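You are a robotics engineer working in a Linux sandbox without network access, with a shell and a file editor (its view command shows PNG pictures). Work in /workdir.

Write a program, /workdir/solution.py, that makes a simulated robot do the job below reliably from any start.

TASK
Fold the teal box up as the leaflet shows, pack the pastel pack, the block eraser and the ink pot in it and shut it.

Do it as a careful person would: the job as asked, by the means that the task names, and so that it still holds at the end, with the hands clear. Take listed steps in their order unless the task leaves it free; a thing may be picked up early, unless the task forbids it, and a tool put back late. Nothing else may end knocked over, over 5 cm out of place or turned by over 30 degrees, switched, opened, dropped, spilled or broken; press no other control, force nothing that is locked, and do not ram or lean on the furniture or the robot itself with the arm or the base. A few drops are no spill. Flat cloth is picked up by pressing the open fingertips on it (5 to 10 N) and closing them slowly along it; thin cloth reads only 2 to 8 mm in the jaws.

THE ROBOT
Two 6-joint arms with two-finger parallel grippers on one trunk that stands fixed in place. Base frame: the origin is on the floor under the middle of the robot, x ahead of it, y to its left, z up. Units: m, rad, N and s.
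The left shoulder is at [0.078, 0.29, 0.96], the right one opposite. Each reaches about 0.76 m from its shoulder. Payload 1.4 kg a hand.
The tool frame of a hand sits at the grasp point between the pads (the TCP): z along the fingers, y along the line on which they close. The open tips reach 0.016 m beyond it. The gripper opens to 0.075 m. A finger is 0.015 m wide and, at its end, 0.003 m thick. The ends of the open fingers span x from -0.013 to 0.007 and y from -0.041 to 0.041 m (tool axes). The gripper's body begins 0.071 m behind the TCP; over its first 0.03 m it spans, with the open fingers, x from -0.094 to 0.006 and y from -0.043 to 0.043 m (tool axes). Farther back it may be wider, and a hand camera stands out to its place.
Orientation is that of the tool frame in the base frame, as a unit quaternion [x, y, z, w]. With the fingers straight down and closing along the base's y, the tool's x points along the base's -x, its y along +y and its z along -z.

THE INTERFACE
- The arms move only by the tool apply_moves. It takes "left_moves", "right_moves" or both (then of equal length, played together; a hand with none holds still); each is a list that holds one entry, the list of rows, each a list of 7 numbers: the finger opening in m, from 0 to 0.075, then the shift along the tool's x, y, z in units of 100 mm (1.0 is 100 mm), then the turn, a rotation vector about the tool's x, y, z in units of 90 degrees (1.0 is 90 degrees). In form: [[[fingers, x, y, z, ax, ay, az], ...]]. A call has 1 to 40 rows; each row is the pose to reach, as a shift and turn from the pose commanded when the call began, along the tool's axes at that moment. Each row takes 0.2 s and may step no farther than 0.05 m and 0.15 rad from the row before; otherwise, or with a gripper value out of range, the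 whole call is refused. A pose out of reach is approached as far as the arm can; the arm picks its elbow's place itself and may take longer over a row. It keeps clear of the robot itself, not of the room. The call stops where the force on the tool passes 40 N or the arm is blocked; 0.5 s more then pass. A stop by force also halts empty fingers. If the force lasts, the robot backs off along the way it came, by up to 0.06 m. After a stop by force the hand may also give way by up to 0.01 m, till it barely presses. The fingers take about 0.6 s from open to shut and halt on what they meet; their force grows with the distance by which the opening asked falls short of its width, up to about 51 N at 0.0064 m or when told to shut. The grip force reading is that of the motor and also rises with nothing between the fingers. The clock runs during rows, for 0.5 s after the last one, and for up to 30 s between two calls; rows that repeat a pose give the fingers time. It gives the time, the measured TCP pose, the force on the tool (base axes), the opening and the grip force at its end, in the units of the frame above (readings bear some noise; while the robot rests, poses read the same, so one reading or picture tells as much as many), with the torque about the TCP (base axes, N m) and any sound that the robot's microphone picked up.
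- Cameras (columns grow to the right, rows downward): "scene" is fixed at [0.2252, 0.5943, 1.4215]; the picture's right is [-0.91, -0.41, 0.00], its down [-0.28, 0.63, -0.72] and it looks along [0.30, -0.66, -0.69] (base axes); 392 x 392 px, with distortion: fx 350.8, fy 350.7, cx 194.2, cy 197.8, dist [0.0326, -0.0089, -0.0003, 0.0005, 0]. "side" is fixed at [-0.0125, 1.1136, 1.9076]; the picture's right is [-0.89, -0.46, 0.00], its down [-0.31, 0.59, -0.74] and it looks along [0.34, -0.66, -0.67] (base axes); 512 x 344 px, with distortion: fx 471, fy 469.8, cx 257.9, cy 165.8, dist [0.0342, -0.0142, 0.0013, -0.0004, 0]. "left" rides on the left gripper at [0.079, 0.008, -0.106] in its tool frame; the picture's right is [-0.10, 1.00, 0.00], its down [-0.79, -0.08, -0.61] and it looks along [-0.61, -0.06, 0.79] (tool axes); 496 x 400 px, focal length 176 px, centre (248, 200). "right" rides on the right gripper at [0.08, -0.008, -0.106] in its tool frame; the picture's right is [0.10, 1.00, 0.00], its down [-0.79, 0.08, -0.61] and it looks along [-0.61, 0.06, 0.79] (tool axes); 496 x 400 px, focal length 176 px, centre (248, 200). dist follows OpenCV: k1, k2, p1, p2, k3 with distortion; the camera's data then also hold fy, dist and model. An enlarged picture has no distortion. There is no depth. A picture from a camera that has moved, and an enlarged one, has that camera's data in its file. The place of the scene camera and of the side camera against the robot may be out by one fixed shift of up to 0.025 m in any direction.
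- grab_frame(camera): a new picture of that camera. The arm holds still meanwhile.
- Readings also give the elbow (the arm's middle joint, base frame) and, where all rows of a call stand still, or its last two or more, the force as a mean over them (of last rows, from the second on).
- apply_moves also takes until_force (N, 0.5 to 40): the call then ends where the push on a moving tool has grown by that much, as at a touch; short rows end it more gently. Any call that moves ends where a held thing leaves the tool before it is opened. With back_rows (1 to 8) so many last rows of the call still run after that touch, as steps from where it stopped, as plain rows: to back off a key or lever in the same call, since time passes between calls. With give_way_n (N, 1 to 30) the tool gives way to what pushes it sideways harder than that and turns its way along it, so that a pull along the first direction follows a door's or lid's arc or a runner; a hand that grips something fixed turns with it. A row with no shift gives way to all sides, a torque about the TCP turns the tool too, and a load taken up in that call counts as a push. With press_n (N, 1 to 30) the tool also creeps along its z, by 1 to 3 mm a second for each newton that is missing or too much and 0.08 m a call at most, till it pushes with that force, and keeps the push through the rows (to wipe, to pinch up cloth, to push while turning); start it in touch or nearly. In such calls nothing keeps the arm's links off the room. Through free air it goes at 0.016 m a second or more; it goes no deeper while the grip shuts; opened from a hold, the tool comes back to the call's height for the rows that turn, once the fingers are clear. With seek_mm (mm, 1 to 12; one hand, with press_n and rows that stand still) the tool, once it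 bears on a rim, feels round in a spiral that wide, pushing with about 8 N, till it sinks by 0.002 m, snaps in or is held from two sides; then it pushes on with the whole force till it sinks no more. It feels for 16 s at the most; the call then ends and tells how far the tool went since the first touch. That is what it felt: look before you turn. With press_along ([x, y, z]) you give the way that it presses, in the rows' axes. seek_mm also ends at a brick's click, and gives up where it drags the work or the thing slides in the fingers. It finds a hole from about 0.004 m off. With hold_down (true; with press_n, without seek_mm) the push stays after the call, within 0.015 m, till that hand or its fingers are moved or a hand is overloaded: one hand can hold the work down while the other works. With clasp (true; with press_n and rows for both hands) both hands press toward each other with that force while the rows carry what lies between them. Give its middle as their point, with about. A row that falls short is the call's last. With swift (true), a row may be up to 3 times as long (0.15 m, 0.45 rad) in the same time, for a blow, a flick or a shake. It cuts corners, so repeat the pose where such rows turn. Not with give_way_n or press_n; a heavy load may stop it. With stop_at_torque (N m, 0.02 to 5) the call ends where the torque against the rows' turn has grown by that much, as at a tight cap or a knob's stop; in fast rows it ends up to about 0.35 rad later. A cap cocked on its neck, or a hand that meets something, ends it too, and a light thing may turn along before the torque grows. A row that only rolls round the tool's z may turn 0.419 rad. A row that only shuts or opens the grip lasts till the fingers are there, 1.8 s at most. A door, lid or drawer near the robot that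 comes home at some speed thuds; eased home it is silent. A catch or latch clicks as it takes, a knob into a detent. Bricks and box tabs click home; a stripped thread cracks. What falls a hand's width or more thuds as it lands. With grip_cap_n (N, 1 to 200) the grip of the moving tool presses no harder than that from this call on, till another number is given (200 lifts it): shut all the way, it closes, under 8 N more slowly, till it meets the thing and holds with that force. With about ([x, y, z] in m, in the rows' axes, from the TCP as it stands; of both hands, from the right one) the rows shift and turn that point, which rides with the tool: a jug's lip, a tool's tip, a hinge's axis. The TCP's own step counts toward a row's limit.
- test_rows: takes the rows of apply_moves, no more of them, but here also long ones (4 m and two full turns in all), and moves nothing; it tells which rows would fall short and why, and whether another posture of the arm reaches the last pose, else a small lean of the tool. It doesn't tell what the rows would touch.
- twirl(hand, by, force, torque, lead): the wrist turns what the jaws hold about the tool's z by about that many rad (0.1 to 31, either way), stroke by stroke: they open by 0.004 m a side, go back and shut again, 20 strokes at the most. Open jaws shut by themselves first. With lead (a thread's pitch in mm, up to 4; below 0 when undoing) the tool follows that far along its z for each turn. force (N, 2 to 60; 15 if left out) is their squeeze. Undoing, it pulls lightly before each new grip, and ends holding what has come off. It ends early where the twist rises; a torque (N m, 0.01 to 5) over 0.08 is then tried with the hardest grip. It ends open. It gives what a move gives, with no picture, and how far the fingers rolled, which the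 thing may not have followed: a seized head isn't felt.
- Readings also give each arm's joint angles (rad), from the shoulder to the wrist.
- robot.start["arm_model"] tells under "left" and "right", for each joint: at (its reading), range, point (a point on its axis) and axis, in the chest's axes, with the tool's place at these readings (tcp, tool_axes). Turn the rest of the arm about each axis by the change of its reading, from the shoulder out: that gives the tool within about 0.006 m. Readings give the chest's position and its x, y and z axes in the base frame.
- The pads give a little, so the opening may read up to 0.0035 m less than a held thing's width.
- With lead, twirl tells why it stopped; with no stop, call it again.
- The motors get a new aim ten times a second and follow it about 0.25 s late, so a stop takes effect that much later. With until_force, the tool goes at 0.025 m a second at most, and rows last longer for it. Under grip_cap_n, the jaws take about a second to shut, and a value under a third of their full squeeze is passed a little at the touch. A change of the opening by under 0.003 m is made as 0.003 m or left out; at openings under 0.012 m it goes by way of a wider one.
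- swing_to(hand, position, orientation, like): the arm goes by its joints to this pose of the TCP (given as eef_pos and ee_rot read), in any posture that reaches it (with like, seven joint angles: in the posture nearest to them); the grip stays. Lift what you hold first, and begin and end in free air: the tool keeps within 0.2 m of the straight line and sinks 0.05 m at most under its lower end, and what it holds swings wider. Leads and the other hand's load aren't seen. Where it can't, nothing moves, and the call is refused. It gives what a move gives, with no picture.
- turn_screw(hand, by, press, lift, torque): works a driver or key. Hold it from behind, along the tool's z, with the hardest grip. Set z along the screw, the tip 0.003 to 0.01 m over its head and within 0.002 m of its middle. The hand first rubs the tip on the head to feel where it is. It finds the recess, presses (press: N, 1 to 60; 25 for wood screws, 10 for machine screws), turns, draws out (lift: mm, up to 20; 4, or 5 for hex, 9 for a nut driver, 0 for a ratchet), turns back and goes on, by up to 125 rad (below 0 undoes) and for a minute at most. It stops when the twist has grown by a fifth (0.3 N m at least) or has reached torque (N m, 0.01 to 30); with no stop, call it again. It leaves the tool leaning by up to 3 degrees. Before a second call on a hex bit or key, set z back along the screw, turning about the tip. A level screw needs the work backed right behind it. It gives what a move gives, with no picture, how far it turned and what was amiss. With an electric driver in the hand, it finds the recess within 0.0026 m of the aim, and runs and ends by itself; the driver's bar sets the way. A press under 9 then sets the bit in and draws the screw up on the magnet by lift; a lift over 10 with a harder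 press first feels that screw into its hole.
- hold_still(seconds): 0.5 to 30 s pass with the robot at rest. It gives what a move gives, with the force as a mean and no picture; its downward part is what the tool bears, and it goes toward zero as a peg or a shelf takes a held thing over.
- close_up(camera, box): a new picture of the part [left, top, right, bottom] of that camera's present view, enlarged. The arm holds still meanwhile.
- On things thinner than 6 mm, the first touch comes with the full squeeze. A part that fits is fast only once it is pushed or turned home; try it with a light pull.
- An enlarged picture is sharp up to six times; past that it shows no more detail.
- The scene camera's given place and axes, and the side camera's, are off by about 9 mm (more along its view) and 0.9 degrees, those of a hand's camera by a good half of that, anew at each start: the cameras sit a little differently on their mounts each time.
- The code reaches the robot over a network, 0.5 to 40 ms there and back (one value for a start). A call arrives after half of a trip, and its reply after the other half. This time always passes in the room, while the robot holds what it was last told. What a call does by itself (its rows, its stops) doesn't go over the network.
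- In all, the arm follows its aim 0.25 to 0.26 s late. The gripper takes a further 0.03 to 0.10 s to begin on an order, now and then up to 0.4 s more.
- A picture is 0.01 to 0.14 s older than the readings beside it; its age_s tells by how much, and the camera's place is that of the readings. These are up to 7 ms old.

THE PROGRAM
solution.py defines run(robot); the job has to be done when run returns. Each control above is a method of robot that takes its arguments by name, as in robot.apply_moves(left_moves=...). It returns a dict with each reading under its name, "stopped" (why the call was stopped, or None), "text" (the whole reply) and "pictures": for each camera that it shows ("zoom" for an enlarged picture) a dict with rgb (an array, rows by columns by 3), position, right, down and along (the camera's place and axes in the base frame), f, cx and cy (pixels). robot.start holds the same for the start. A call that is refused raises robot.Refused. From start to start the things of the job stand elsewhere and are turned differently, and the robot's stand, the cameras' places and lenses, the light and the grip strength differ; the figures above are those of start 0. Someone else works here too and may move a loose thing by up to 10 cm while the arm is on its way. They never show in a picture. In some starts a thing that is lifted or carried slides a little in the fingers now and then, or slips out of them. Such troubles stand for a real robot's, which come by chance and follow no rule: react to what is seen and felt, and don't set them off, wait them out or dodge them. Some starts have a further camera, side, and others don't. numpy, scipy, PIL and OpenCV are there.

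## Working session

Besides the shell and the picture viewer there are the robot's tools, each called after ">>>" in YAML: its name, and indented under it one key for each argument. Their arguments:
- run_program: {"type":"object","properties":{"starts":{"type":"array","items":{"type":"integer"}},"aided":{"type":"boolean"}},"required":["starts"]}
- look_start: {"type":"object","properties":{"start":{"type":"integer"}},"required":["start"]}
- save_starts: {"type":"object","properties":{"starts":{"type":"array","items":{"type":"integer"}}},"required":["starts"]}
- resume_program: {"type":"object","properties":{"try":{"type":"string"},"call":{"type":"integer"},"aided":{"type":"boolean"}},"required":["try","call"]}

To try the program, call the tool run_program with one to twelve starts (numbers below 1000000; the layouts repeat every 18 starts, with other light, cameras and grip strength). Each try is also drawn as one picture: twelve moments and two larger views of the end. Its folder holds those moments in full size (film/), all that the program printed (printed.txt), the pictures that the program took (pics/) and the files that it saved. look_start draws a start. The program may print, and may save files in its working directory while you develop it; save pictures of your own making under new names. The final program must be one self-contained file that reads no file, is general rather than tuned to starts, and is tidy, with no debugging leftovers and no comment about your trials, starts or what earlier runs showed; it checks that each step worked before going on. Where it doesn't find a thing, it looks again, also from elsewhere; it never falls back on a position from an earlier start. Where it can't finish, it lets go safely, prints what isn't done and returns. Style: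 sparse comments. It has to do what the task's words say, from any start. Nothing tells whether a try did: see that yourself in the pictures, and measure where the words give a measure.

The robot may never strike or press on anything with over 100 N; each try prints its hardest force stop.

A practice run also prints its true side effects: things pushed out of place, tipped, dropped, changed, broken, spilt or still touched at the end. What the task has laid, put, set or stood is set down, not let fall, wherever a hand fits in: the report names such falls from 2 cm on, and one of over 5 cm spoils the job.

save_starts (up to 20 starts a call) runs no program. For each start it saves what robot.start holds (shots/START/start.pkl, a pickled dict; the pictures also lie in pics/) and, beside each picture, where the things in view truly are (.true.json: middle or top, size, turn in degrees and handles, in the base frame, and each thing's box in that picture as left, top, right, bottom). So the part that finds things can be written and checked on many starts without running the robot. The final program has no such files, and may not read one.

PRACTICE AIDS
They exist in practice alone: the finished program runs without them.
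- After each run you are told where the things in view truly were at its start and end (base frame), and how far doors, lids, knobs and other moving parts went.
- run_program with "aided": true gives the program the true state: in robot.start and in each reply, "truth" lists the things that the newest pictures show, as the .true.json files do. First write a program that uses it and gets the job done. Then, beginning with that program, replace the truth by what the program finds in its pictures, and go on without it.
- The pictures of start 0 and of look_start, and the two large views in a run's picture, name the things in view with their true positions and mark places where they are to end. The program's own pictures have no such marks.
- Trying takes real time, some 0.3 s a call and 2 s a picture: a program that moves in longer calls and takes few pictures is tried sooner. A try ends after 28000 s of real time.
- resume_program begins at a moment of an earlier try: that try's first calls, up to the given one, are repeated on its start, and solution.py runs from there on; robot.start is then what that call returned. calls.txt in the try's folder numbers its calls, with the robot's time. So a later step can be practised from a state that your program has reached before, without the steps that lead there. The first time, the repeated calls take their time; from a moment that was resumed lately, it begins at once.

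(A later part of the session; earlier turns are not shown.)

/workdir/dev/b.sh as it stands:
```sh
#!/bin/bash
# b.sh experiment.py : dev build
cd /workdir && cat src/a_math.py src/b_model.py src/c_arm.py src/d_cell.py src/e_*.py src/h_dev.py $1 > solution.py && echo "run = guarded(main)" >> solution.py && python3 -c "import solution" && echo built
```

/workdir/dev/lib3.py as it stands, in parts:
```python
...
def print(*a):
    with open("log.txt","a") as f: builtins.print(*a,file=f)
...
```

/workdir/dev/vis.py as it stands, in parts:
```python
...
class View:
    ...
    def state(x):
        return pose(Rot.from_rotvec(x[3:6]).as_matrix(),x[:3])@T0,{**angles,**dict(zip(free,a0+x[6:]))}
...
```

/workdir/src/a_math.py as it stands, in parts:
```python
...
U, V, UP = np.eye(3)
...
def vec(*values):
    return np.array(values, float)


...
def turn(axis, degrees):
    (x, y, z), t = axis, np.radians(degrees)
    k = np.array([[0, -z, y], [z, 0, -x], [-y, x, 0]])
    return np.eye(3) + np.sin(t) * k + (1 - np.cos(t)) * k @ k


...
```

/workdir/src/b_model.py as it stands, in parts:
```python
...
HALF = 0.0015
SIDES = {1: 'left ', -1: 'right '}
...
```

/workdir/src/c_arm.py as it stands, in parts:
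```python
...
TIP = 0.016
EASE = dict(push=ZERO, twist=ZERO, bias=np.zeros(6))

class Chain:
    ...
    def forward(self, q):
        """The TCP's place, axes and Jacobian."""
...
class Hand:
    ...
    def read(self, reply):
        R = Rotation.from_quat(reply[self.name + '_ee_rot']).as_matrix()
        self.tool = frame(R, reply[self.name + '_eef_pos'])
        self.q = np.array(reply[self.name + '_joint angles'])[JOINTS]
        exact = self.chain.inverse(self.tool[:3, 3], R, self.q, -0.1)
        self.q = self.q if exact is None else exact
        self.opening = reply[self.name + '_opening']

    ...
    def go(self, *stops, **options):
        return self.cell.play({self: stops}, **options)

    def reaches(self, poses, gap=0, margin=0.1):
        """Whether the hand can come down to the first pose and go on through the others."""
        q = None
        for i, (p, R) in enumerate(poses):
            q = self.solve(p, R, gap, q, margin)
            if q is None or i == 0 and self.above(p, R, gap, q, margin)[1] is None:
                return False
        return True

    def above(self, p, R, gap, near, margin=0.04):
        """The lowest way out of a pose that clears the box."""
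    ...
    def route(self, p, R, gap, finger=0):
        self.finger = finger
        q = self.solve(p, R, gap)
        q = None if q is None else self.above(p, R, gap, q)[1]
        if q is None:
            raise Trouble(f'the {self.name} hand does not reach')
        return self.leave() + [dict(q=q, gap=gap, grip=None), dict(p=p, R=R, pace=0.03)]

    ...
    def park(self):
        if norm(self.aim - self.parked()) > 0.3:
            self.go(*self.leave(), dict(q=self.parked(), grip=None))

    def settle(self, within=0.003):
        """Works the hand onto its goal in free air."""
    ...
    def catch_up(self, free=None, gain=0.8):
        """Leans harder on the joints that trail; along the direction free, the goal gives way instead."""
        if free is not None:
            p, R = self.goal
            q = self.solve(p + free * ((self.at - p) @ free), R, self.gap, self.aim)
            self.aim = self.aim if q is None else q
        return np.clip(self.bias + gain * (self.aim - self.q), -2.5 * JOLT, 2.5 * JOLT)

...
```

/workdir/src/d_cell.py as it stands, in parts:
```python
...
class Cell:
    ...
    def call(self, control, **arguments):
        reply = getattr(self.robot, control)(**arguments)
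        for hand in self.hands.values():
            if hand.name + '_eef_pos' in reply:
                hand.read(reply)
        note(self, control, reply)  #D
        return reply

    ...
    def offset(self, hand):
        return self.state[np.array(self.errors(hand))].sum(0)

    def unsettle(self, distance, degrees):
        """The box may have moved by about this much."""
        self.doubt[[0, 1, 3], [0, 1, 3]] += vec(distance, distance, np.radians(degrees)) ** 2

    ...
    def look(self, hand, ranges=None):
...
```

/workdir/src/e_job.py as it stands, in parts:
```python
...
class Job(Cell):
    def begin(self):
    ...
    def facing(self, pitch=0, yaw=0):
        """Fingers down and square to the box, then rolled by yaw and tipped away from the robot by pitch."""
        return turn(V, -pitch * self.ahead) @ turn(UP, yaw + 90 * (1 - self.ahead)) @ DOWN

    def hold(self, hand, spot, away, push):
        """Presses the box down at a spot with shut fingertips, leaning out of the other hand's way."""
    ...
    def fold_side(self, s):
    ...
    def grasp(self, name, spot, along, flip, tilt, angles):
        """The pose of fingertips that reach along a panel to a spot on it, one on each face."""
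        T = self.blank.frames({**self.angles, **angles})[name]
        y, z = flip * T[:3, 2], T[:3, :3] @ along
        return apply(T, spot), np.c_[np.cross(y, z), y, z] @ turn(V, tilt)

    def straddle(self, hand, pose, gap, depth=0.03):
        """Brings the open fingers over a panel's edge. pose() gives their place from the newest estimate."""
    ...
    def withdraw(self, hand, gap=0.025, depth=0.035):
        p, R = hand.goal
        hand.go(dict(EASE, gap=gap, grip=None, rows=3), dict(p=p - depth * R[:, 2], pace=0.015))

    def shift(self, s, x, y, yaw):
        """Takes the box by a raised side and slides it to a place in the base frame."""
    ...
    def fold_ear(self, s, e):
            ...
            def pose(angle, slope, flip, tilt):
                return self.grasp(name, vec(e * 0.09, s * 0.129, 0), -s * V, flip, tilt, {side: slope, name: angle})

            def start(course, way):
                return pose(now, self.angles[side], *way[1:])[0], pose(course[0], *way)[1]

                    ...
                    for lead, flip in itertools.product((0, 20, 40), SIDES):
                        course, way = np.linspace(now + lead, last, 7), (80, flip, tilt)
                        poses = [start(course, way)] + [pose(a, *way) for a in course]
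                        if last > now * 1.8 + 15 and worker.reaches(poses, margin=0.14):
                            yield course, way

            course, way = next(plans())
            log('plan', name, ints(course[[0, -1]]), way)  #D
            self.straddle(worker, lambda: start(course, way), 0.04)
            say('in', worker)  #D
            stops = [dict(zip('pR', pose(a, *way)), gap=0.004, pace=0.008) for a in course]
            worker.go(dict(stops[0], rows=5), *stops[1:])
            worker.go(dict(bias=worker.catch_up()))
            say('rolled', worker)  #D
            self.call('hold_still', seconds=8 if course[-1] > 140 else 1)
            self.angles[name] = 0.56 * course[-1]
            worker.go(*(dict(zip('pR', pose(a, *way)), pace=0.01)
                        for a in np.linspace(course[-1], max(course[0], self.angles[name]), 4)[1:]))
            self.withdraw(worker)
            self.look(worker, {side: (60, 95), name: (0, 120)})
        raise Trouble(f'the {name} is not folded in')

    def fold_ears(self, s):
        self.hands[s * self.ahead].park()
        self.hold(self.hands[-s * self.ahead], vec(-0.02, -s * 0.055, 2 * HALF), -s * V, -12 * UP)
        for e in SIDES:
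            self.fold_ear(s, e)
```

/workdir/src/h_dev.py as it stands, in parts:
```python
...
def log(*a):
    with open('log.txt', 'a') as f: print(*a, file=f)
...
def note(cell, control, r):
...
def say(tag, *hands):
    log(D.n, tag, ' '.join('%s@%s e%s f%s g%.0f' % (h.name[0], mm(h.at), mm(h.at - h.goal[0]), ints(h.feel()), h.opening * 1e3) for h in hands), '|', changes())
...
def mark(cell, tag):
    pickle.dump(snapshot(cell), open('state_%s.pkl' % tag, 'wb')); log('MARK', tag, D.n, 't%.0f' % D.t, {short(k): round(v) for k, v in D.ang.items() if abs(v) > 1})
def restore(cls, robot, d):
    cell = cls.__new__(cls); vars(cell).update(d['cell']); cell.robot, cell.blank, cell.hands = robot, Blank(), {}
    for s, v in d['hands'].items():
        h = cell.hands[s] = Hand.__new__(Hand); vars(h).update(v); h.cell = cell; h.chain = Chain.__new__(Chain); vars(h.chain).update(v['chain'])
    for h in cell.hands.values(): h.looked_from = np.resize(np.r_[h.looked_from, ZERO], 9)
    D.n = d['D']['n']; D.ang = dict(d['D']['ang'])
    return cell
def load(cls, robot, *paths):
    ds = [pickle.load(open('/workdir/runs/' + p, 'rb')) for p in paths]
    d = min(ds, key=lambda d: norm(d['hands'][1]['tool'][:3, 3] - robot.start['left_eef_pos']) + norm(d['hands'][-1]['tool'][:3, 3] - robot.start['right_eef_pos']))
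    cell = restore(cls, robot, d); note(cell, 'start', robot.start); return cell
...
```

View /workdir/tmp/a.png

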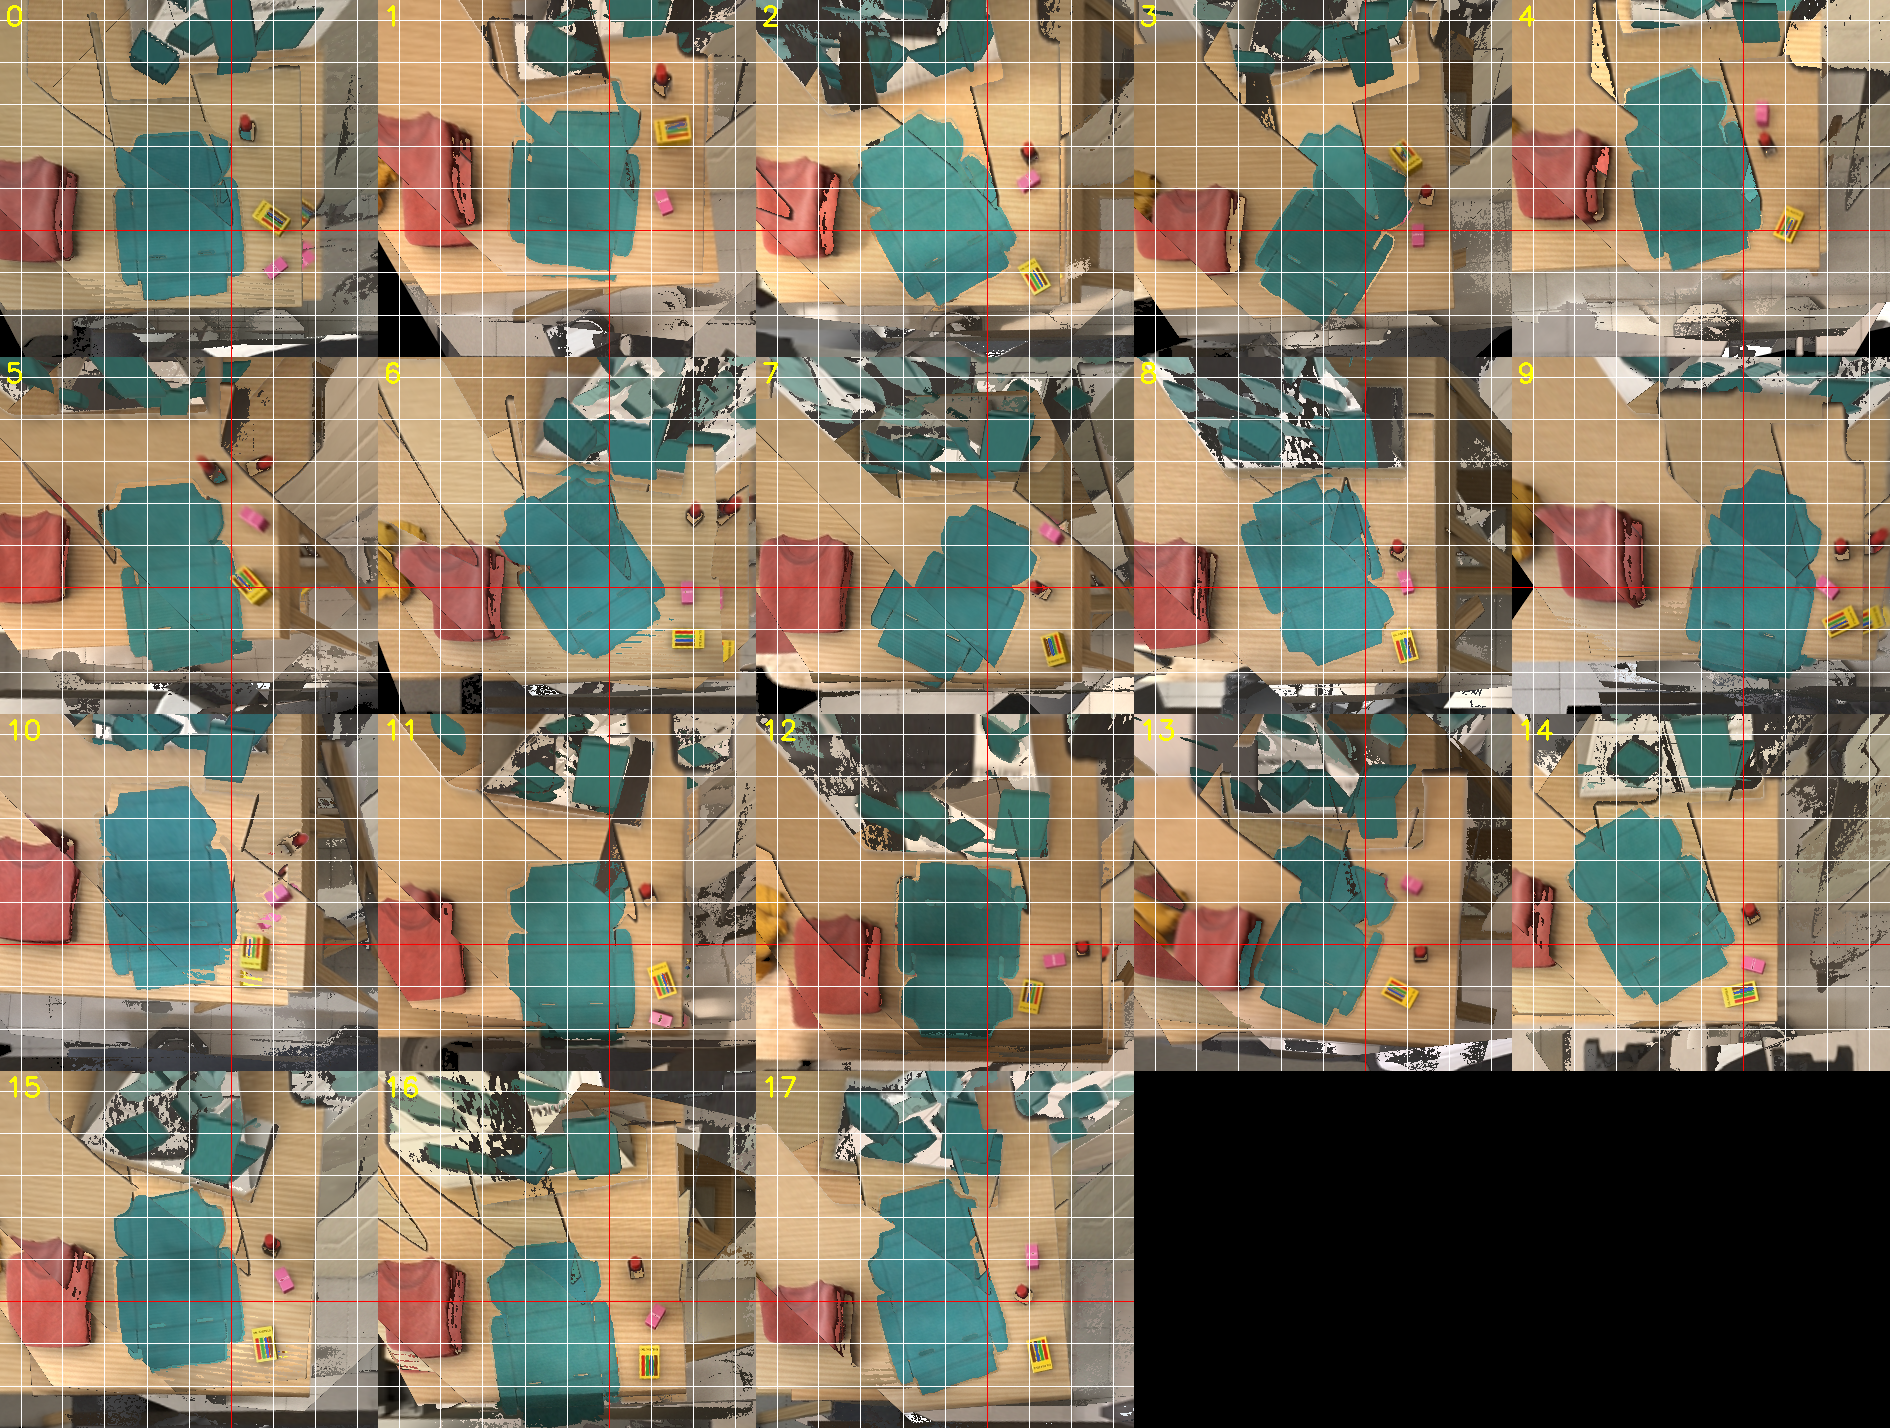

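```bash
cd /workdir
python3 - <<'EOF'
p='/workdir/src/c_arm.py'; s=open(p).read()
s=s.replace('''EASE = dict(''','''HULL = np.array([p for box in (([-0.094, 0.006], [-0.05, 0.05], [-0.071, -0.11]), ([-0.08, -0.008], [-0.036, 0.036], [-0.16, -0.22]),
                               ([0.06, 0.1], [-0.022, 0.022], [-0.09, -0.13])) for p in itertools.product(*box)])
EASE = dict(''')
s=s.replace('''            if q is None or i == 0 and self.above(p, R, gap, q, margin)[1] is None:
                return False
        return True
''','''            if q is None or not self.clear(q) or i == 0 and self.above(p, R, gap, q, margin)[1] is None:
                return False
        return True

    def hull(self, q):
        p, R, _ = self.chain.forward(q + self.cell.offset(self))
        return p + HULL @ R.T

    def clear(self, q):
        """Whether the hand's body keeps off the table and the robot's trunk."""
        x, _, z = self.hull(q).T
        return (z > self.cell.state[2] + 0.015).all() and ((x > 0.175) | (z > 0.87)).all()
''')
open(p,'w').write(s)

p='/workdir/src/e_job.py'; s=open(p).read()
s=s.replace('''                return self.grasp(name, vec(e * 0.09, s * 0.129, 0), -s * V, flip, tilt, {side: slope, name: angle})
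''','''                spot = vec(e * (0.088 if flip * s * e < 0 else 0.097), s * 0.122, 0)
                return self.grasp(name, spot, -s * V, flip, tilt, {side: slope, name: angle})
''')
s+='''    def rock(self, e):
        """Breaks the front (-1) or back (1) crease: tips the box by a side so that the table bends it."""
        name, hinge = 'front' if e < 0 else 'back', vec(e * 0.064, 0, 0)

        def pose(s, flip, tilt, angle=0, slide=0):
            p, R = self.grasp(SIDES[s] + 'side', vec(-0.015, s * 0.114, 0), -s * V, flip, tilt, {})
            tip = turn(V, e * angle)
            return hinge + tip @ (p - hinge) + (slide * U + 0.003 * UP) * angle / 60, tip @ R

        def plans():
            for last, slide, s, lean in itertools.product((65, 55, 45), (0, 0.03, 0.06), SIDES, (0, 10, 20, 30, 35)):
                hand, way = self.hands[s], (s, s, -e * lean)
                hand.finger, course = 0, np.linspace(0, last, 6)
                if hand.reaches([pose(*way, a, slide) for a in course], margin=0.14):
                    yield hand, way, course, slide

        hand, way, course, slide = next(plans())
        log('plan rock', way, course[-1], slide)  #D
        self.hands[-hand.side].park()
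        self.straddle(hand, lambda: pose(*way), 0.03, 0.04)
        hand.go(dict(gap=0.003, grip=0, rows=3))
        stops = [dict(zip('pR', pose(*way, a, slide)), pace=0.01) for a in course]
        hand.go(*stops[1:])
        hand.go(dict(bias=hand.catch_up()))
        say('rocked', hand)  #D
        self.call('hold_still', seconds=5)
        self.angles[name] = 0.45 * course[-1]
        hand.go(dict(EASE, **stops[-2]), *stops[-3::-1])
        self.unsettle(0.005, 2)
        self.withdraw(hand, depth=0.04)
        self.look(hand, {name: (0, 60)})

    def roll_front(self):
        worker, holder = self.hands[1], self.hands[-1]
        worker.park()
        self.hold(holder, vec(0.15, -0.07, 2 * HALF), -V, -15 * UP)
        R, v = self.facing(0, -90), 0.025

        def lifted(a):
            return vec(-0.069, v, -0.011) + 0.09 * turn(V, a) @ -U

        def rolled(b):
            centre = vec(-0.064 + 0.0064 * min(b / 90, 1), v, 0.0448)
            p = centre + turn(V, b) @ vec(-0.002 - 0.002 * (b < 45), 0, 0.033)
            return dict(p=p, gap=max(p[0] + 0.07, 0), pace=0.006)

        worker.go(*worker.route(lifted(self.angles['front']) - 0.012 * U + 0.025 * UP, R, 0, 1))
        worker.settle()
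        self.look(worker, {'front': (0, 70)})
        first = self.angles['front']
        worker.go(dict(p=lifted(first) - 0.012 * U, R=R, pace=0.012), dict(p=lifted(first) + 0.003 * U, pace=0.005))
        say('touch', worker)  #D
        worker.go(*(dict(p=lifted(a) + 0.003 * U, pace=0.008) for a in np.linspace(first, 90, 7)[1:]))
        say('up', worker)  #D
        for course in (15, 30, 45), (60, 75, 90), (105, 120, 135), (150, 165, 180):
            worker.go(*map(rolled, course))
            say('roll %d' % course[-1], worker)  #D
        for gap in 0.009, 0.006, 0:
            worker.go(dict(p=vec(-0.056, v, 0.012), gap=0.0094, grip=gap, rows=3))
            say('pinch', worker)  #D
        self.withdraw(worker, 0.03, 0.05)
        self.angles.update(front=90, top=90, inner=90)
        self.look(worker, {'front': (50, 95), 'top': (30, 110), 'inner': (0, 110)})

'''
open(p,'w').write(s)
EOF
cat > tmp/p1.py <<'EOF'
import pickle,os,time
exec(''.join(open('/workdir/src/'+f).read() for f in('a_math.py','b_model.py','c_arm.py','d_cell.py','e_job.py','h_dev.py'))); log=print
j=restore(Job,None,pickle.load(open('/workdir/runs/026_start0/state_shift.pkl','rb')))
for s in SIDES:
  for e in SIDES:
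    for flip in SIDES:
      p,R=j.grasp(SIDES[s]+('front ear' if e<0 else 'back ear'),vec(e*.09,s*.122,0),-s*V,flip,0,{}); print(s,e,flip,'blade toward free end' if -R[0,0]*e>0 else 'toward hinge', flip*s*e)
for s in SIDES:
    for flip in SIDES: p,R=j.grasp(SIDES[s]+'side',vec(0,s*.114,0),-s*V,flip,20,{}); print(s,flip,R[:,0],R[:,2])
print(j.hands[1].chain.limits)
EOF
python3 tmp/p1.py
```

```text
1 1 1 toward hinge 1
1 1 -1 blade toward free end -1
1 -1 1 blade toward free end -1
1 -1 -1 toward hinge 1
-1 1 1 blade toward free end -1
-1 1 -1 toward hinge 1
-1 -1 1 toward hinge 1
-1 -1 -1 blade toward free end -1
1 1 [0.94  0.059 0.337] [ 0.342 -0.163 -0.925]
1 -1 [-0.94   0.059  0.337] [-0.342 -0.163 -0.925]
-1 1 [-0.94  -0.05   0.338] [-0.342  0.138 -0.93 ]
-1 -1 [ 0.94  -0.05   0.338] [ 0.342  0.138 -0.93 ]
[[-2.583  3.019]
 [-1.536  2.059]
 [ 0.035  3.054]
 [-1.536  1.536]
 [ 0.035  3.107]
 [-2.059  2.059]]
```

```bash
cd /workdir && python3 - <<'EOF'
p='/workdir/src/e_job.py'; s=open(p).read()
s=s.replace("hand, way = self.hands[s], (s, s, -e * lean)","hand, way = self.hands[s], (s, -s, -e * lean)")
old=s[s.index("            self.straddle(worker, lambda: start(course, way), 0.04)"):s.index("            self.look(worker, {side: (60, 95), name: (0, 120)})")]
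new='''            try:
                self.straddle(worker, lambda: start(course, way), 0.04, 0.035)
                say('in', worker)  #D
                stops = [dict(zip('pR', pose(a, *way)), gap=0.004, pace=0.008) for a in course]
                worker.go(dict(stops[0], rows=5), *stops[1:3])
                say('third', worker)  #D
                worker.go(dict(stops[3], bias=worker.catch_up(gain=0.5)), *stops[4:])
                worker.go(dict(bias=worker.catch_up()))
                say('rolled', worker)  #D
                self.call('hold_still', seconds=8 if course[-1] > 140 else 1)
                self.angles[name] = 0.56 * course[-1]
                worker.go(*(dict(zip('pR', pose(a, *way)), pace=0.01)
                            for a in np.linspace(course[-1], max(course[0], self.angles[name]), 4)[1:]))
            except Trouble as trouble:
                say(trouble, worker)  #D
            self.withdraw(worker, depth=0.04)
'''
s=s.replace(old,new)
open(p,'w').write(s)
EOF
cat > dev/x3.py <<'EOF'
def main(robot):
    j = Job(robot); note(j, 'start', robot.start)
    j.begin()
    j.fold_side(1); j.fold_side(-1)
    mark(j, 'sides')
    j.shift(1, 0.36, 0.11, 0)
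    j.fold_ears(-1)
    j.fold_ears(1)
    for h in j.hands.values(): h.park()
    mark(j, 'ears')
    j.rock(-1)
    mark(j, 'rock')
    j.roll_front()
    mark(j, 'roll')
EOF
dev/b.sh dev/x3.py
```

```text
built
```

>>> run_program:
  starts: [0,15]
  aided: true

```text
start 0: the program ran to its end; ended at 344 s after 174 calls; force stops 0; side effects: shirts was pushed out of place; picture: runs/028_start0/film.png
truly, at the start (base frame, m): teal box middle [0.411, 0.104, 0.741], turned -85.0 degrees; pastel pack middle [0.433, -0.11, 0.748], turned -36.0 degrees; teal box inside top [0.413, 0.104, 0.743], turned -85.0 degrees; block eraser middle [0.319, -0.12, 0.748], turned 38.0 degrees; ink pot middle [0.638, -0.056, 0.755], turned 167.0 degrees; teal box wall top middle [0.301, 0.094, 0.741], turned to -0.0 degrees (shut 90.0, open 0.0); teal box front wall middle [0.326, 0.096, 0.741], turned to -0.0 degrees (shut 90.0, open 0.0); teal box inner wall middle [0.276, 0.092, 0.741], turned to 0.0 degrees (shut 90.0, open 0.0); teal box left front ear middle [0.313, 0.219, 0.741], turned to -0.0 degrees (shut 90.0, open 0.0); teal box right front ear middle [0.334, -0.026, 0.741], turned to -0.0 degrees (shut 90.0, open 0.0); teal box left side middle [0.4, 0.227, 0.741], turned to 0.0 degrees (shut 90.0, open 0.0); teal box right side middle [0.422, -0.019, 0.741], turned to 0.0 degrees (shut 90.0, open 0.0); teal box back wall middle [0.496, 0.111, 0.741], turned to -0.0 degrees (shut 90.0, open 0.0); teal box left back ear middle [0.485, 0.234, 0.741], turned to 0.0 degrees (shut 90.0, open 0.0); teal box right back ear middle [0.506, -0.011, 0.741], turned to 0.0 degrees (shut 90.0, open 0.0); teal box lid middle [0.577, 0.118, 0.741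], turned to -0.0 degrees (shut 90.0, open 0.0)
truly, at the end (base frame, m): teal box middle [0.313, 0.337, 0.742], turned 72.0 degrees; pastel pack middle [0.433, -0.11, 0.748], turned -36.0 degrees; teal box inside top [0.311, 0.337, 0.743], turned 72.0 degrees; block eraser middle [0.319, -0.12, 0.748], turned 38.0 degrees; ink pot middle [0.638, -0.056, 0.755], turned 167.0 degrees; teal box right back ear middle [0.276, 0.438, 0.769], turned to 75.9 degrees (shut 90.0, open 0.0); teal box right side middle [0.346, 0.439, 0.763], turned to 73.7 degrees (shut 90.0, open 0.0); teal box back wall middle [0.231, 0.364, 0.742], turned to -0.4 degrees (shut 90.0, open 0.0); teal box lid middle [0.155, 0.389, 0.741], turned to -0.4 degrees (shut 90.0, open 0.0); teal box left back ear middle [0.198, 0.259, 0.761], turned to -1.2 degrees (shut 90.0, open 0.0); teal box right lid wing middle [0.188, 0.497, 0.741], turned to 1.1 degrees (shut 90.0, open 0.0); teal box right front ear middle [0.43, 0.412, 0.762], turned to -1.1 degrees (shut 90.0, open 0.0); teal box left side middle [0.278, 0.233, 0.762], turned to 68.8 degrees (shut 90.0, open 0.0); teal box front wall middle [0.394, 0.31, 0.742], turned to 0.7 degrees (shut 90.0, open 0.0); teal box lid flap middle [0.083, 0.413, 0.739], turned to -0.3 degrees (shut 90.0, open 0.0); teal box wall top middle [0.418, 0.302, 0.742], turned to -0.4 degrees (shut 90.0, open 0.0)
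truly, parts that move: teal box wall top turns from 90 (shut) to 0 (open) degrees: -0 at the start, -0.4 to 0.1 on the way, -0.4 at the end; teal box front wall turns from 90 (shut) to 0 (open) degrees: -0 at the start, -0 to 0.9 on the way, 0.7 at the end; teal box inner wall turns from 90 (shut) to 0 (open) degrees: 0 at the start, -0.1 to 0 on the way, -0.1 at the end; teal box left front ear turns from 90 (shut) to 0 (open) degrees: -0 at the start, -1.3 to 1 on the way, 1 at the end; teal box right front ear turns from 90 (shut) to 0 (open) degrees: -0 at the start, -1.5 to -0 on the way, -1.1 at the end; teal box left side turns from 90 (shut) to 0 (open) degrees: 0 at the start, 0 to 134.9 on the way, 68.8 at the end; teal box right side turns from 90 (shut) to 0 (open) degrees: 0 at the start, 0 to 135 on the way, 73.7 at the end; teal box back wall turns from 90 (shut) to 0 (open) degrees: -0 at the start, -0.4 to 0.5 on the way, -0.4 at the end

start 15: the program ran to its end; ended at 335 s after 164 calls; force stops 0; side effects: none; picture: runs/028_start15/film.png
truly, at the start (base frame, m): teal box middle [0.399, 0.13, 0.741], turned -80.0 degrees; pastel pack middle [0.305, -0.082, 0.748], turned -77.0 degrees; teal box inside top [0.401, 0.13, 0.743], turned -80.0 degrees; block eraser middle [0.453, -0.114, 0.748], turned 121.0 degrees; ink pot middle [0.527, -0.081, 0.755], turned 158.0 degrees; teal box front wall middle [0.315, 0.114, 0.741], turned to -0.0 degrees (shut 90.0, open 0.0); teal box wall top middle [0.29, 0.11, 0.741], turned to -0.0 degrees (shut 90.0, open 0.0); teal box inner wall middle [0.266, 0.105, 0.741], turned to 0.0 degrees (shut 90.0, open 0.0); teal box left front ear middle [0.29, 0.235, 0.741], turned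 to -0.0 degrees (shut 90.0, open 0.0); teal box right front ear middle [0.335, -0.007, 0.741], turned to -0.0 degrees (shut 90.0, open 0.0); teal box left side middle [0.377, 0.251, 0.741], turned to 0.0 degrees (shut 90.0, open 0.0); teal box right side middle [0.421, 0.009, 0.741], turned to 0.0 degrees (shut 90.0, open 0.0); teal box back wall middle [0.483, 0.145, 0.741], turned to -0.0 degrees (shut 90.0, open 0.0); teal box left back ear middle [0.461, 0.266, 0.741], turned to 0.0 degrees (shut 90.0, open 0.0); teal box right back ear middle [0.505, 0.024, 0.741], turned to 0.0 degrees (shut 90.0, open 0.0); teal box lid middle [0.562, 0.16, 0.741], turned to -0.0 degrees (shut 90.0, open 0.0)
truly, at the end (base frame, m): teal box middle [0.375, 0.113, 0.742], turned -82.0 degrees; pastel pack middle [0.305, -0.082, 0.748], turned -77.0 degrees; teal box inside top [0.377, 0.113, 0.743], turned -82.0 degrees; block eraser middle [0.453, -0.114, 0.748], turned 121.0 degrees; ink pot middle [0.527, -0.081, 0.755], turned 158.0 degrees; folded red t-shirt middle [0.395, 0.42, 0.771], turned -89.0 degrees; folded red t-shirt middle [0.405, 0.424, 0.75], turned -91.0 degrees; teal box left side middle [0.361, 0.219, 0.763], turned to 75.9 degrees (shut 90.0, open 0.0); teal box left front ear middle [0.301, 0.184, 0.769], turned to 83.4 degrees (shut 90.0, open 0.0); teal box left back ear middle [0.427, 0.204, 0.768], turned to 84.5 degrees (shut 90.0, open 0.0); teal box left lid wing middle [0.528, 0.247, 0.742], turned to 0.4 degrees (shut 90.0, open 0.0); teal box front wall middle [0.29, 0.101, 0.742], turned to 0.0 degrees (shut 90.0, open 0.0); teal box wall top middle [0.266, 0.098, 0.742], turned to -0.0 degrees (shut 90.0, open 0.0); teal box inner wall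 middle [0.241, 0.095, 0.742], turned to -0.0 degrees (shut 90.0, open 0.0); painting t-shirt middle [0.467, 0.674, 0.766], its own corners (two of the hem, then the upper outer ends) [[0.485, 0.666, 0.741], [0.451, 0.725, 0.741], [0.429, 0.761, 0.745], [0.533, 0.601, 0.741]], the middle of its top edge [0.467, 0.789, 0.741], 24% lying open; teal box back wall middle [0.46, 0.124, 0.742], turned to -0.0 degrees (shut 90.0, open 0.0)
truly, parts that move: teal box front wall turns from 90 (shut) to 0 (open) degrees: -0 at the start, -0 to 0.3 on the way, 0 at the end; teal box wall top turns from 90 (shut) to 0 (open) degrees: -0 at the start, -0 to -0 on the way, -0 at the end; teal box inner wall turns from 90 (shut) to 0 (open) degrees: 0 at the start, 0 to 0 on the way, -0 at the end; teal box left front ear turns from 90 (shut) to 0 (open) degrees: -0 at the start, -1.9 to 148.2 on the way, 83.4 at the end; teal box right front ear turns from 90 (shut) to 0 (open) degrees: -0 at the start, -3.4 to -0 on the way, -1.2 at the end; teal box left side turns from 90 (shut) to 0 (open) degrees: 0 at the start, 0 to 135.3 on the way, 75.9 at the end; teal box right side turns from 90 (shut) to 0 (open) degrees: 0 at the start, 0 to 135.5 on the way, 70.3 at the end; teal box back wall turns from 90 (shut) to 0 (open) degrees: -0 at the start, -0.2 to 0.1 on the way, -0 at the end
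```

```bash
cd /workdir; for d in runs/028_start*; do echo == $d; sed -n '/MARK sides/,$p' $d/log.txt; done
```

```text
== runs/028_start0
MARK sides 56 t112 {'LFE': -1, 'RFE': -1, 'LS': 80, 'RS': 80, 'LBE': -1, 'RBE': -1}
60 look l 227 0.84 | 
65 look l 221 0.77 | box 0.353 0.112 3 t0 LS 79
68 look l 194 0.92 | 
69 hold l@-22,57,1 e-2,2,-2 f0,0,-11 g0 | 
plan right back ear 0,152 (80, 1, 0)
72 look r 123 0.87 | 
73 in r@88,-104,23 e0,1,1 f0,0,0 g40 | 
74 third r@80,-81,27 e2,3,2 f0,0,0 g4 | RS 81 RBE 44
   >> 75 stopped in row 12 (right hand): the held thing left the tool; the commanded pose is now the measured one
75 a move was cut short r@44,-82,23 e0,0,0 f0,0,0 g4 | RS 79 RBE 117
77 look r 202 0.90 RBE 63(60) | box 0.353 0.112 2 t0 RS 74 RBE 60
plan right back ear 63,152 (80, 1, 0)
79 look r 259 0.84 | 
81 in r@74,-83,28 e1,1,0 f0,0,0 g40 | 
82 third r@56,-81,21 e-3,-3,-5 f0,0,1 g3 | box 0.352 0.107 2 t0 RS 79 RBE 90
84 rolled r@36,-94,22 e0,-2,-2 f0,0,2 g3 | box 0.336 0.095 13 t1 RBE 140
88 look r 30 0.10 RS 63(74) RBE 11(76) | box 0.338 0.094 14 t0 RS 74 RBE 76
plan right front ear 20,152 (80, -1, -12)
92 look r 17 0.10 RBE 85(76) | 
93 in r@-89,-109,22 e-1,-2,1 f0,0,-1 g40 | 
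94 third r@-73,-79,26 e-1,2,0 f0,-1,1 g4 | 
96 rolled r@-39,-96,23 e-2,-3,-1 f0,0,0 g4 | 
100 look r 30 0.11 RS 92(74) RBE 85(76) RFE 100(-1) | 
104 look r 26 0.13 RBE 85(76) RFE 85(-1) | 
105 hold r@-22,-56,1 e-2,-1,-2 f0,0,-12 g0 | 
plan left back ear 0,125 (80, -1, 0)
110 look l 43 0.22 RBE 85(76) RFE 85(-1) | 
113 in l@85,104,22 e-3,-1,0 f0,0,-10 g40 | 
114 third l@81,87,25 e0,0,0 f1,1,-9 g4 | 
116 rolled l@48,81,34 e4,-2,8 f4,0,-15 g4 | 
120 look l 34 0.11 LS 69(79) RBE 85(76) RFE 85(-1) LBE 3(-1) | 
plan left back ear 90,152 (80, 1, 0)
125 look l 13 0.06 RBE 85(76) RFE 85(-1) LBE 70(-1) | 
127 in l@73,69,29 e0,-2,2 f2,-2,-12 g40 | 
128 third l@46,70,27 e-1,-2,0 f1,-2,-12 g4 | 
130 rolled l@28,88,27 e0,0,3 f1,-1,-12 g4 | 
134 look l 26 0.12 LS 88(79) RBE 83(76) RFE 85(-1) LBE 5(-1) | 
plan left front ear 0,100 (80, -1, 12)
139 look l 45 0.19 RBE 85(76) RFE 85(-1) LBE 85(-1) | 
142 in l@-98,103,22 e-1,-2,0 f-3,0,-18 g39 | LS 86
143 third l@-93,82,25 e-2,-3,-1 f-2,-2,-15 g3 | LS 82
145 rolled l@-48,68,37 e6,-1,10 f4,-7,-18 g4 | LS 114
149 look l 48 0.15 LS 75(80) RBE 84(76) RFE 85(-1) LBE 85(-1) LFE 3(-1) | LS 80
plan left front ear 56,152 (80, 1, 0)
154 look l 28 0.10 RBE 85(76) RFE 85(-1) LBE 85(-1) LFE 56(-1) | 
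156 in l@-77,82,26 e-1,-1,1 f7,0,-32 g40 | 
157 third l@-71,61,26 e-9,-17,-1 f5,4,-27 g14 | box 0.387 0.138 50 t0 LS 88
   >> 158 stopped in row 12 (left hand): the held thing left the tool; the commanded pose is now the measured one
158 a move was cut short l@-36,88,31 e0,0,0 f0,0,0 g3 | box 0.305 0.308 157 t1 LFE 1 LS 97
160 look l 0 0.00 LS 69(80) RBE 85(76) RFE 85(-1) LBE 85(-1) | box 0.306 0.311 157 t0 LS 80
plan left front ear 56,152 (80, 1, 0)
163 look l 4 0.02 RBE 85(76) RFE 85(-1) LBE 85(-1) LFE 56(1) | 
165 in l@-75,81,26 e1,-2,0 f0,0,-1 g40 | box 0.309 0.321 159 t0 LS 65
166 third l@-60,79,24 e1,1,-2 f0,0,3 g5 | 
168 rolled l@-37,90,24 e0,-2,0 f0,1,1 g5 | box 0.313 0.337 162 t0 LS 69
172 look l 0 0.00 LS 60(69) RBE 85(76) RFE 85(-1) LBE 85(-1) | 
MARK ears 174 t344 {'RFE': -1, 'LS': 69, 'RS': 74, 'LBE': -1, 'RBE': 76, 'RW': 1}
plan rock (1, -1, 35) 65.0 0.03
TROUBLE the left hand does not reach 174 RW 1
== runs/028_start15
MARK sides 57 t113 {'LFE': -1, 'RFE': -1, 'LS': 80, 'RS': 80, 'LBE': -1, 'RBE': -1}
61 look l 201 0.83 RS 83(80) | 
66 look l 183 0.87 | box 0.365 0.106 1 t0
69 look l 186 0.91 | 
70 hold l@-23,58,-1 e-3,3,-4 f0,0,-11 g0 | 
plan right back ear 0,152 (80, 1, 0)
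73 look r 135 0.82 | 
74 in r@87,-105,20 e-1,0,-2 f0,0,-1 g40 | 
75 third r@80,-82,23 e2,2,-2 f0,0,0 g4 | RS 82 RBE 44
   >> 76 stopped in row 10 (right hand): the held thing left the tool; the commanded pose is now the measured one
76 a move was cut short r@50,-78,23 e0,0,0 f0,0,0 g4 | RBE 108
78 look r 252 0.79 | RS 74 RBE 56
plan right back ear 57,152 (80, 1, 0)
83 look r 238 0.77 | 
85 in r@76,-83,26 e0,2,-2 f0,0,-1 g40 | 
86 third r@60,-76,21 e-1,2,-6 f0,0,1 g4 | box 0.364 0.101 1 t0 RS 82 RBE 83
88 rolled r@36,-93,22 e0,-1,-2 f0,0,2 g4 | box 0.359 0.097 7 t1 RS 79 RBE 143
92 look r 62 0.19 RS 64(75) RBE 12(81) | box 0.358 0.099 8 t0 RS 75 RBE 81
plan right front ear 20,152 (80, -1, -12)
95 look r 26 0.13 RBE 85(81) | 
96 in r@-89,-107,22 e-1,0,1 f0,0,-1 g40 | RFE -3 RS 70
97 third r@-73,-79,26 e0,2,0 f0,0,0 g5 | RFE -1
99 rolled r@-38,-94,22 e-2,-2,-1 f0,0,0 g5 | 
103 look r 105 0.35 RS 95(70) RBE 85(81) RFE 105(-1) | 
108 look r 41 0.20 RS 73(70) RBE 85(81) RFE 85(-1) | 
109 hold r@-22,-55,1 e-2,0,-2 f0,-1,-11 g0 | 
plan left back ear 0,125 (80, -1, 0)
114 look l 66 0.38 RS 75(70) RBE 84(81) RFE 85(-1) | 
116 in l@87,103,22 e-1,-2,0 f0,0,-10 g40 | 
117 third l@83,83,25 e2,-4,0 f0,1,-9 g5 | LS 78 LBE 35
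   >> 118 stopped in row 12 (left hand): the held thing left the tool; the commanded pose is now the measured one
118 a move was cut short l@49,76,34 e0,0,0 f0,0,0 g6 | box 0.368 0.108 0 t0 LS 72 LBE 116
120 look l 209 0.69 LS 69(73) RS 74(70) RBE 86(81) RFE 85(-1) LBE 65(62) | box 0.357 0.114 2 t0 LS 73 LBE 62
plan left back ear 85,152 (80, 1, 0)
123 look l 185 0.82 RS 74(70) RBE 86(81) RFE 85(-1) LBE 66(62) | 
124 in l@75,79,31 e0,2,-1 f1,-1,-1 g40 | 
125 third l@50,73,27 e1,2,-1 f0,-1,-1 g4 | box 0.357 0.117 0 t0 LBE 101
127 rolled l@27,90,23 e-1,2,-2 f1,-1,1 g4 | box 0.358 0.117 -1 t1 LS 75 LBE 149
131 look l 95 0.40 LS 65(77) RS 74(70) RBE 86(81) RFE 85(-1) | box 0.358 0.117 -1 t0 LS 77 LBE 84
plan left front ear 0,100 (80, -1, 12)
134 look l 126 0.50 LS 71(77) RS 75(70) RBE 86(81) RFE 85(-1) | 
136 in l@-97,109,20 e0,1,-1 f0,-1,-1 g40 | 
   >> 137 stopped in row 9 (left hand): the held thing left the tool; the commanded pose is now the measured one
137 a move was cut short l@-98,98,22 e0,0,0 f0,0,0 g4 | box 0.357 0.115 0 t0 LFE 19 LS 82
139 look l 186 0.61 RS 75(70) RBE 86(81) RFE 85(-1) | LFE 6 LS 80
plan left front ear 5,100 (80, -1, 12)
142 look l 188 0.63 RS 74(70) RBE 86(81) RFE 85(-1) | 
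144 in l@-96,101,20 e1,-1,-2 f0,0,1 g40 | 
145 third l@-90,83,24 e0,-1,-1 f0,0,1 g4 | box 0.361 0.114 4 t0 LFE 30
147 rolled l@-54,69,29 e0,0,1 f0,0,-1 g4 | box 0.366 0.115 6 t0 LFE 92
151 look l 111 0.31 RS 75(70) RBE 86(81) RFE 85(-1) | LFE 49 LS 78
plan left front ear 56,152 (80, 1, 0)
154 look l 219 0.69 RS 74(70) RBE 86(81) RFE 85(-1) LFE 56(49) | 
155 in l@-77,86,25 e-2,2,-1 f0,-1,0 g39 | 
156 third l@-61,75,25 e1,-3,-2 f0,0,1 g3 | box 0.374 0.110 7 t0 LFE 83
158 rolled l@-37,93,24 e-1,0,0 f1,0,2 g3 | box 0.377 0.112 7 t0 LFE 148
162 look l 129 0.35 LS 80(76) RS 74(70) RBE 86(81) RFE 85(-1) LBE 82(84) LFE 86(83) | box 0.375 0.113 8 t0 LFE 83 LS 76
MARK ears 164 t335 {'LFE': 83, 'RFE': -1, 'LS': 76, 'RS': 70, 'LBE': 84, 'RBE': 81}
plan rock (1, -1, 35) 65.0 0.03
TROUBLE the left hand does not reach 164 
```

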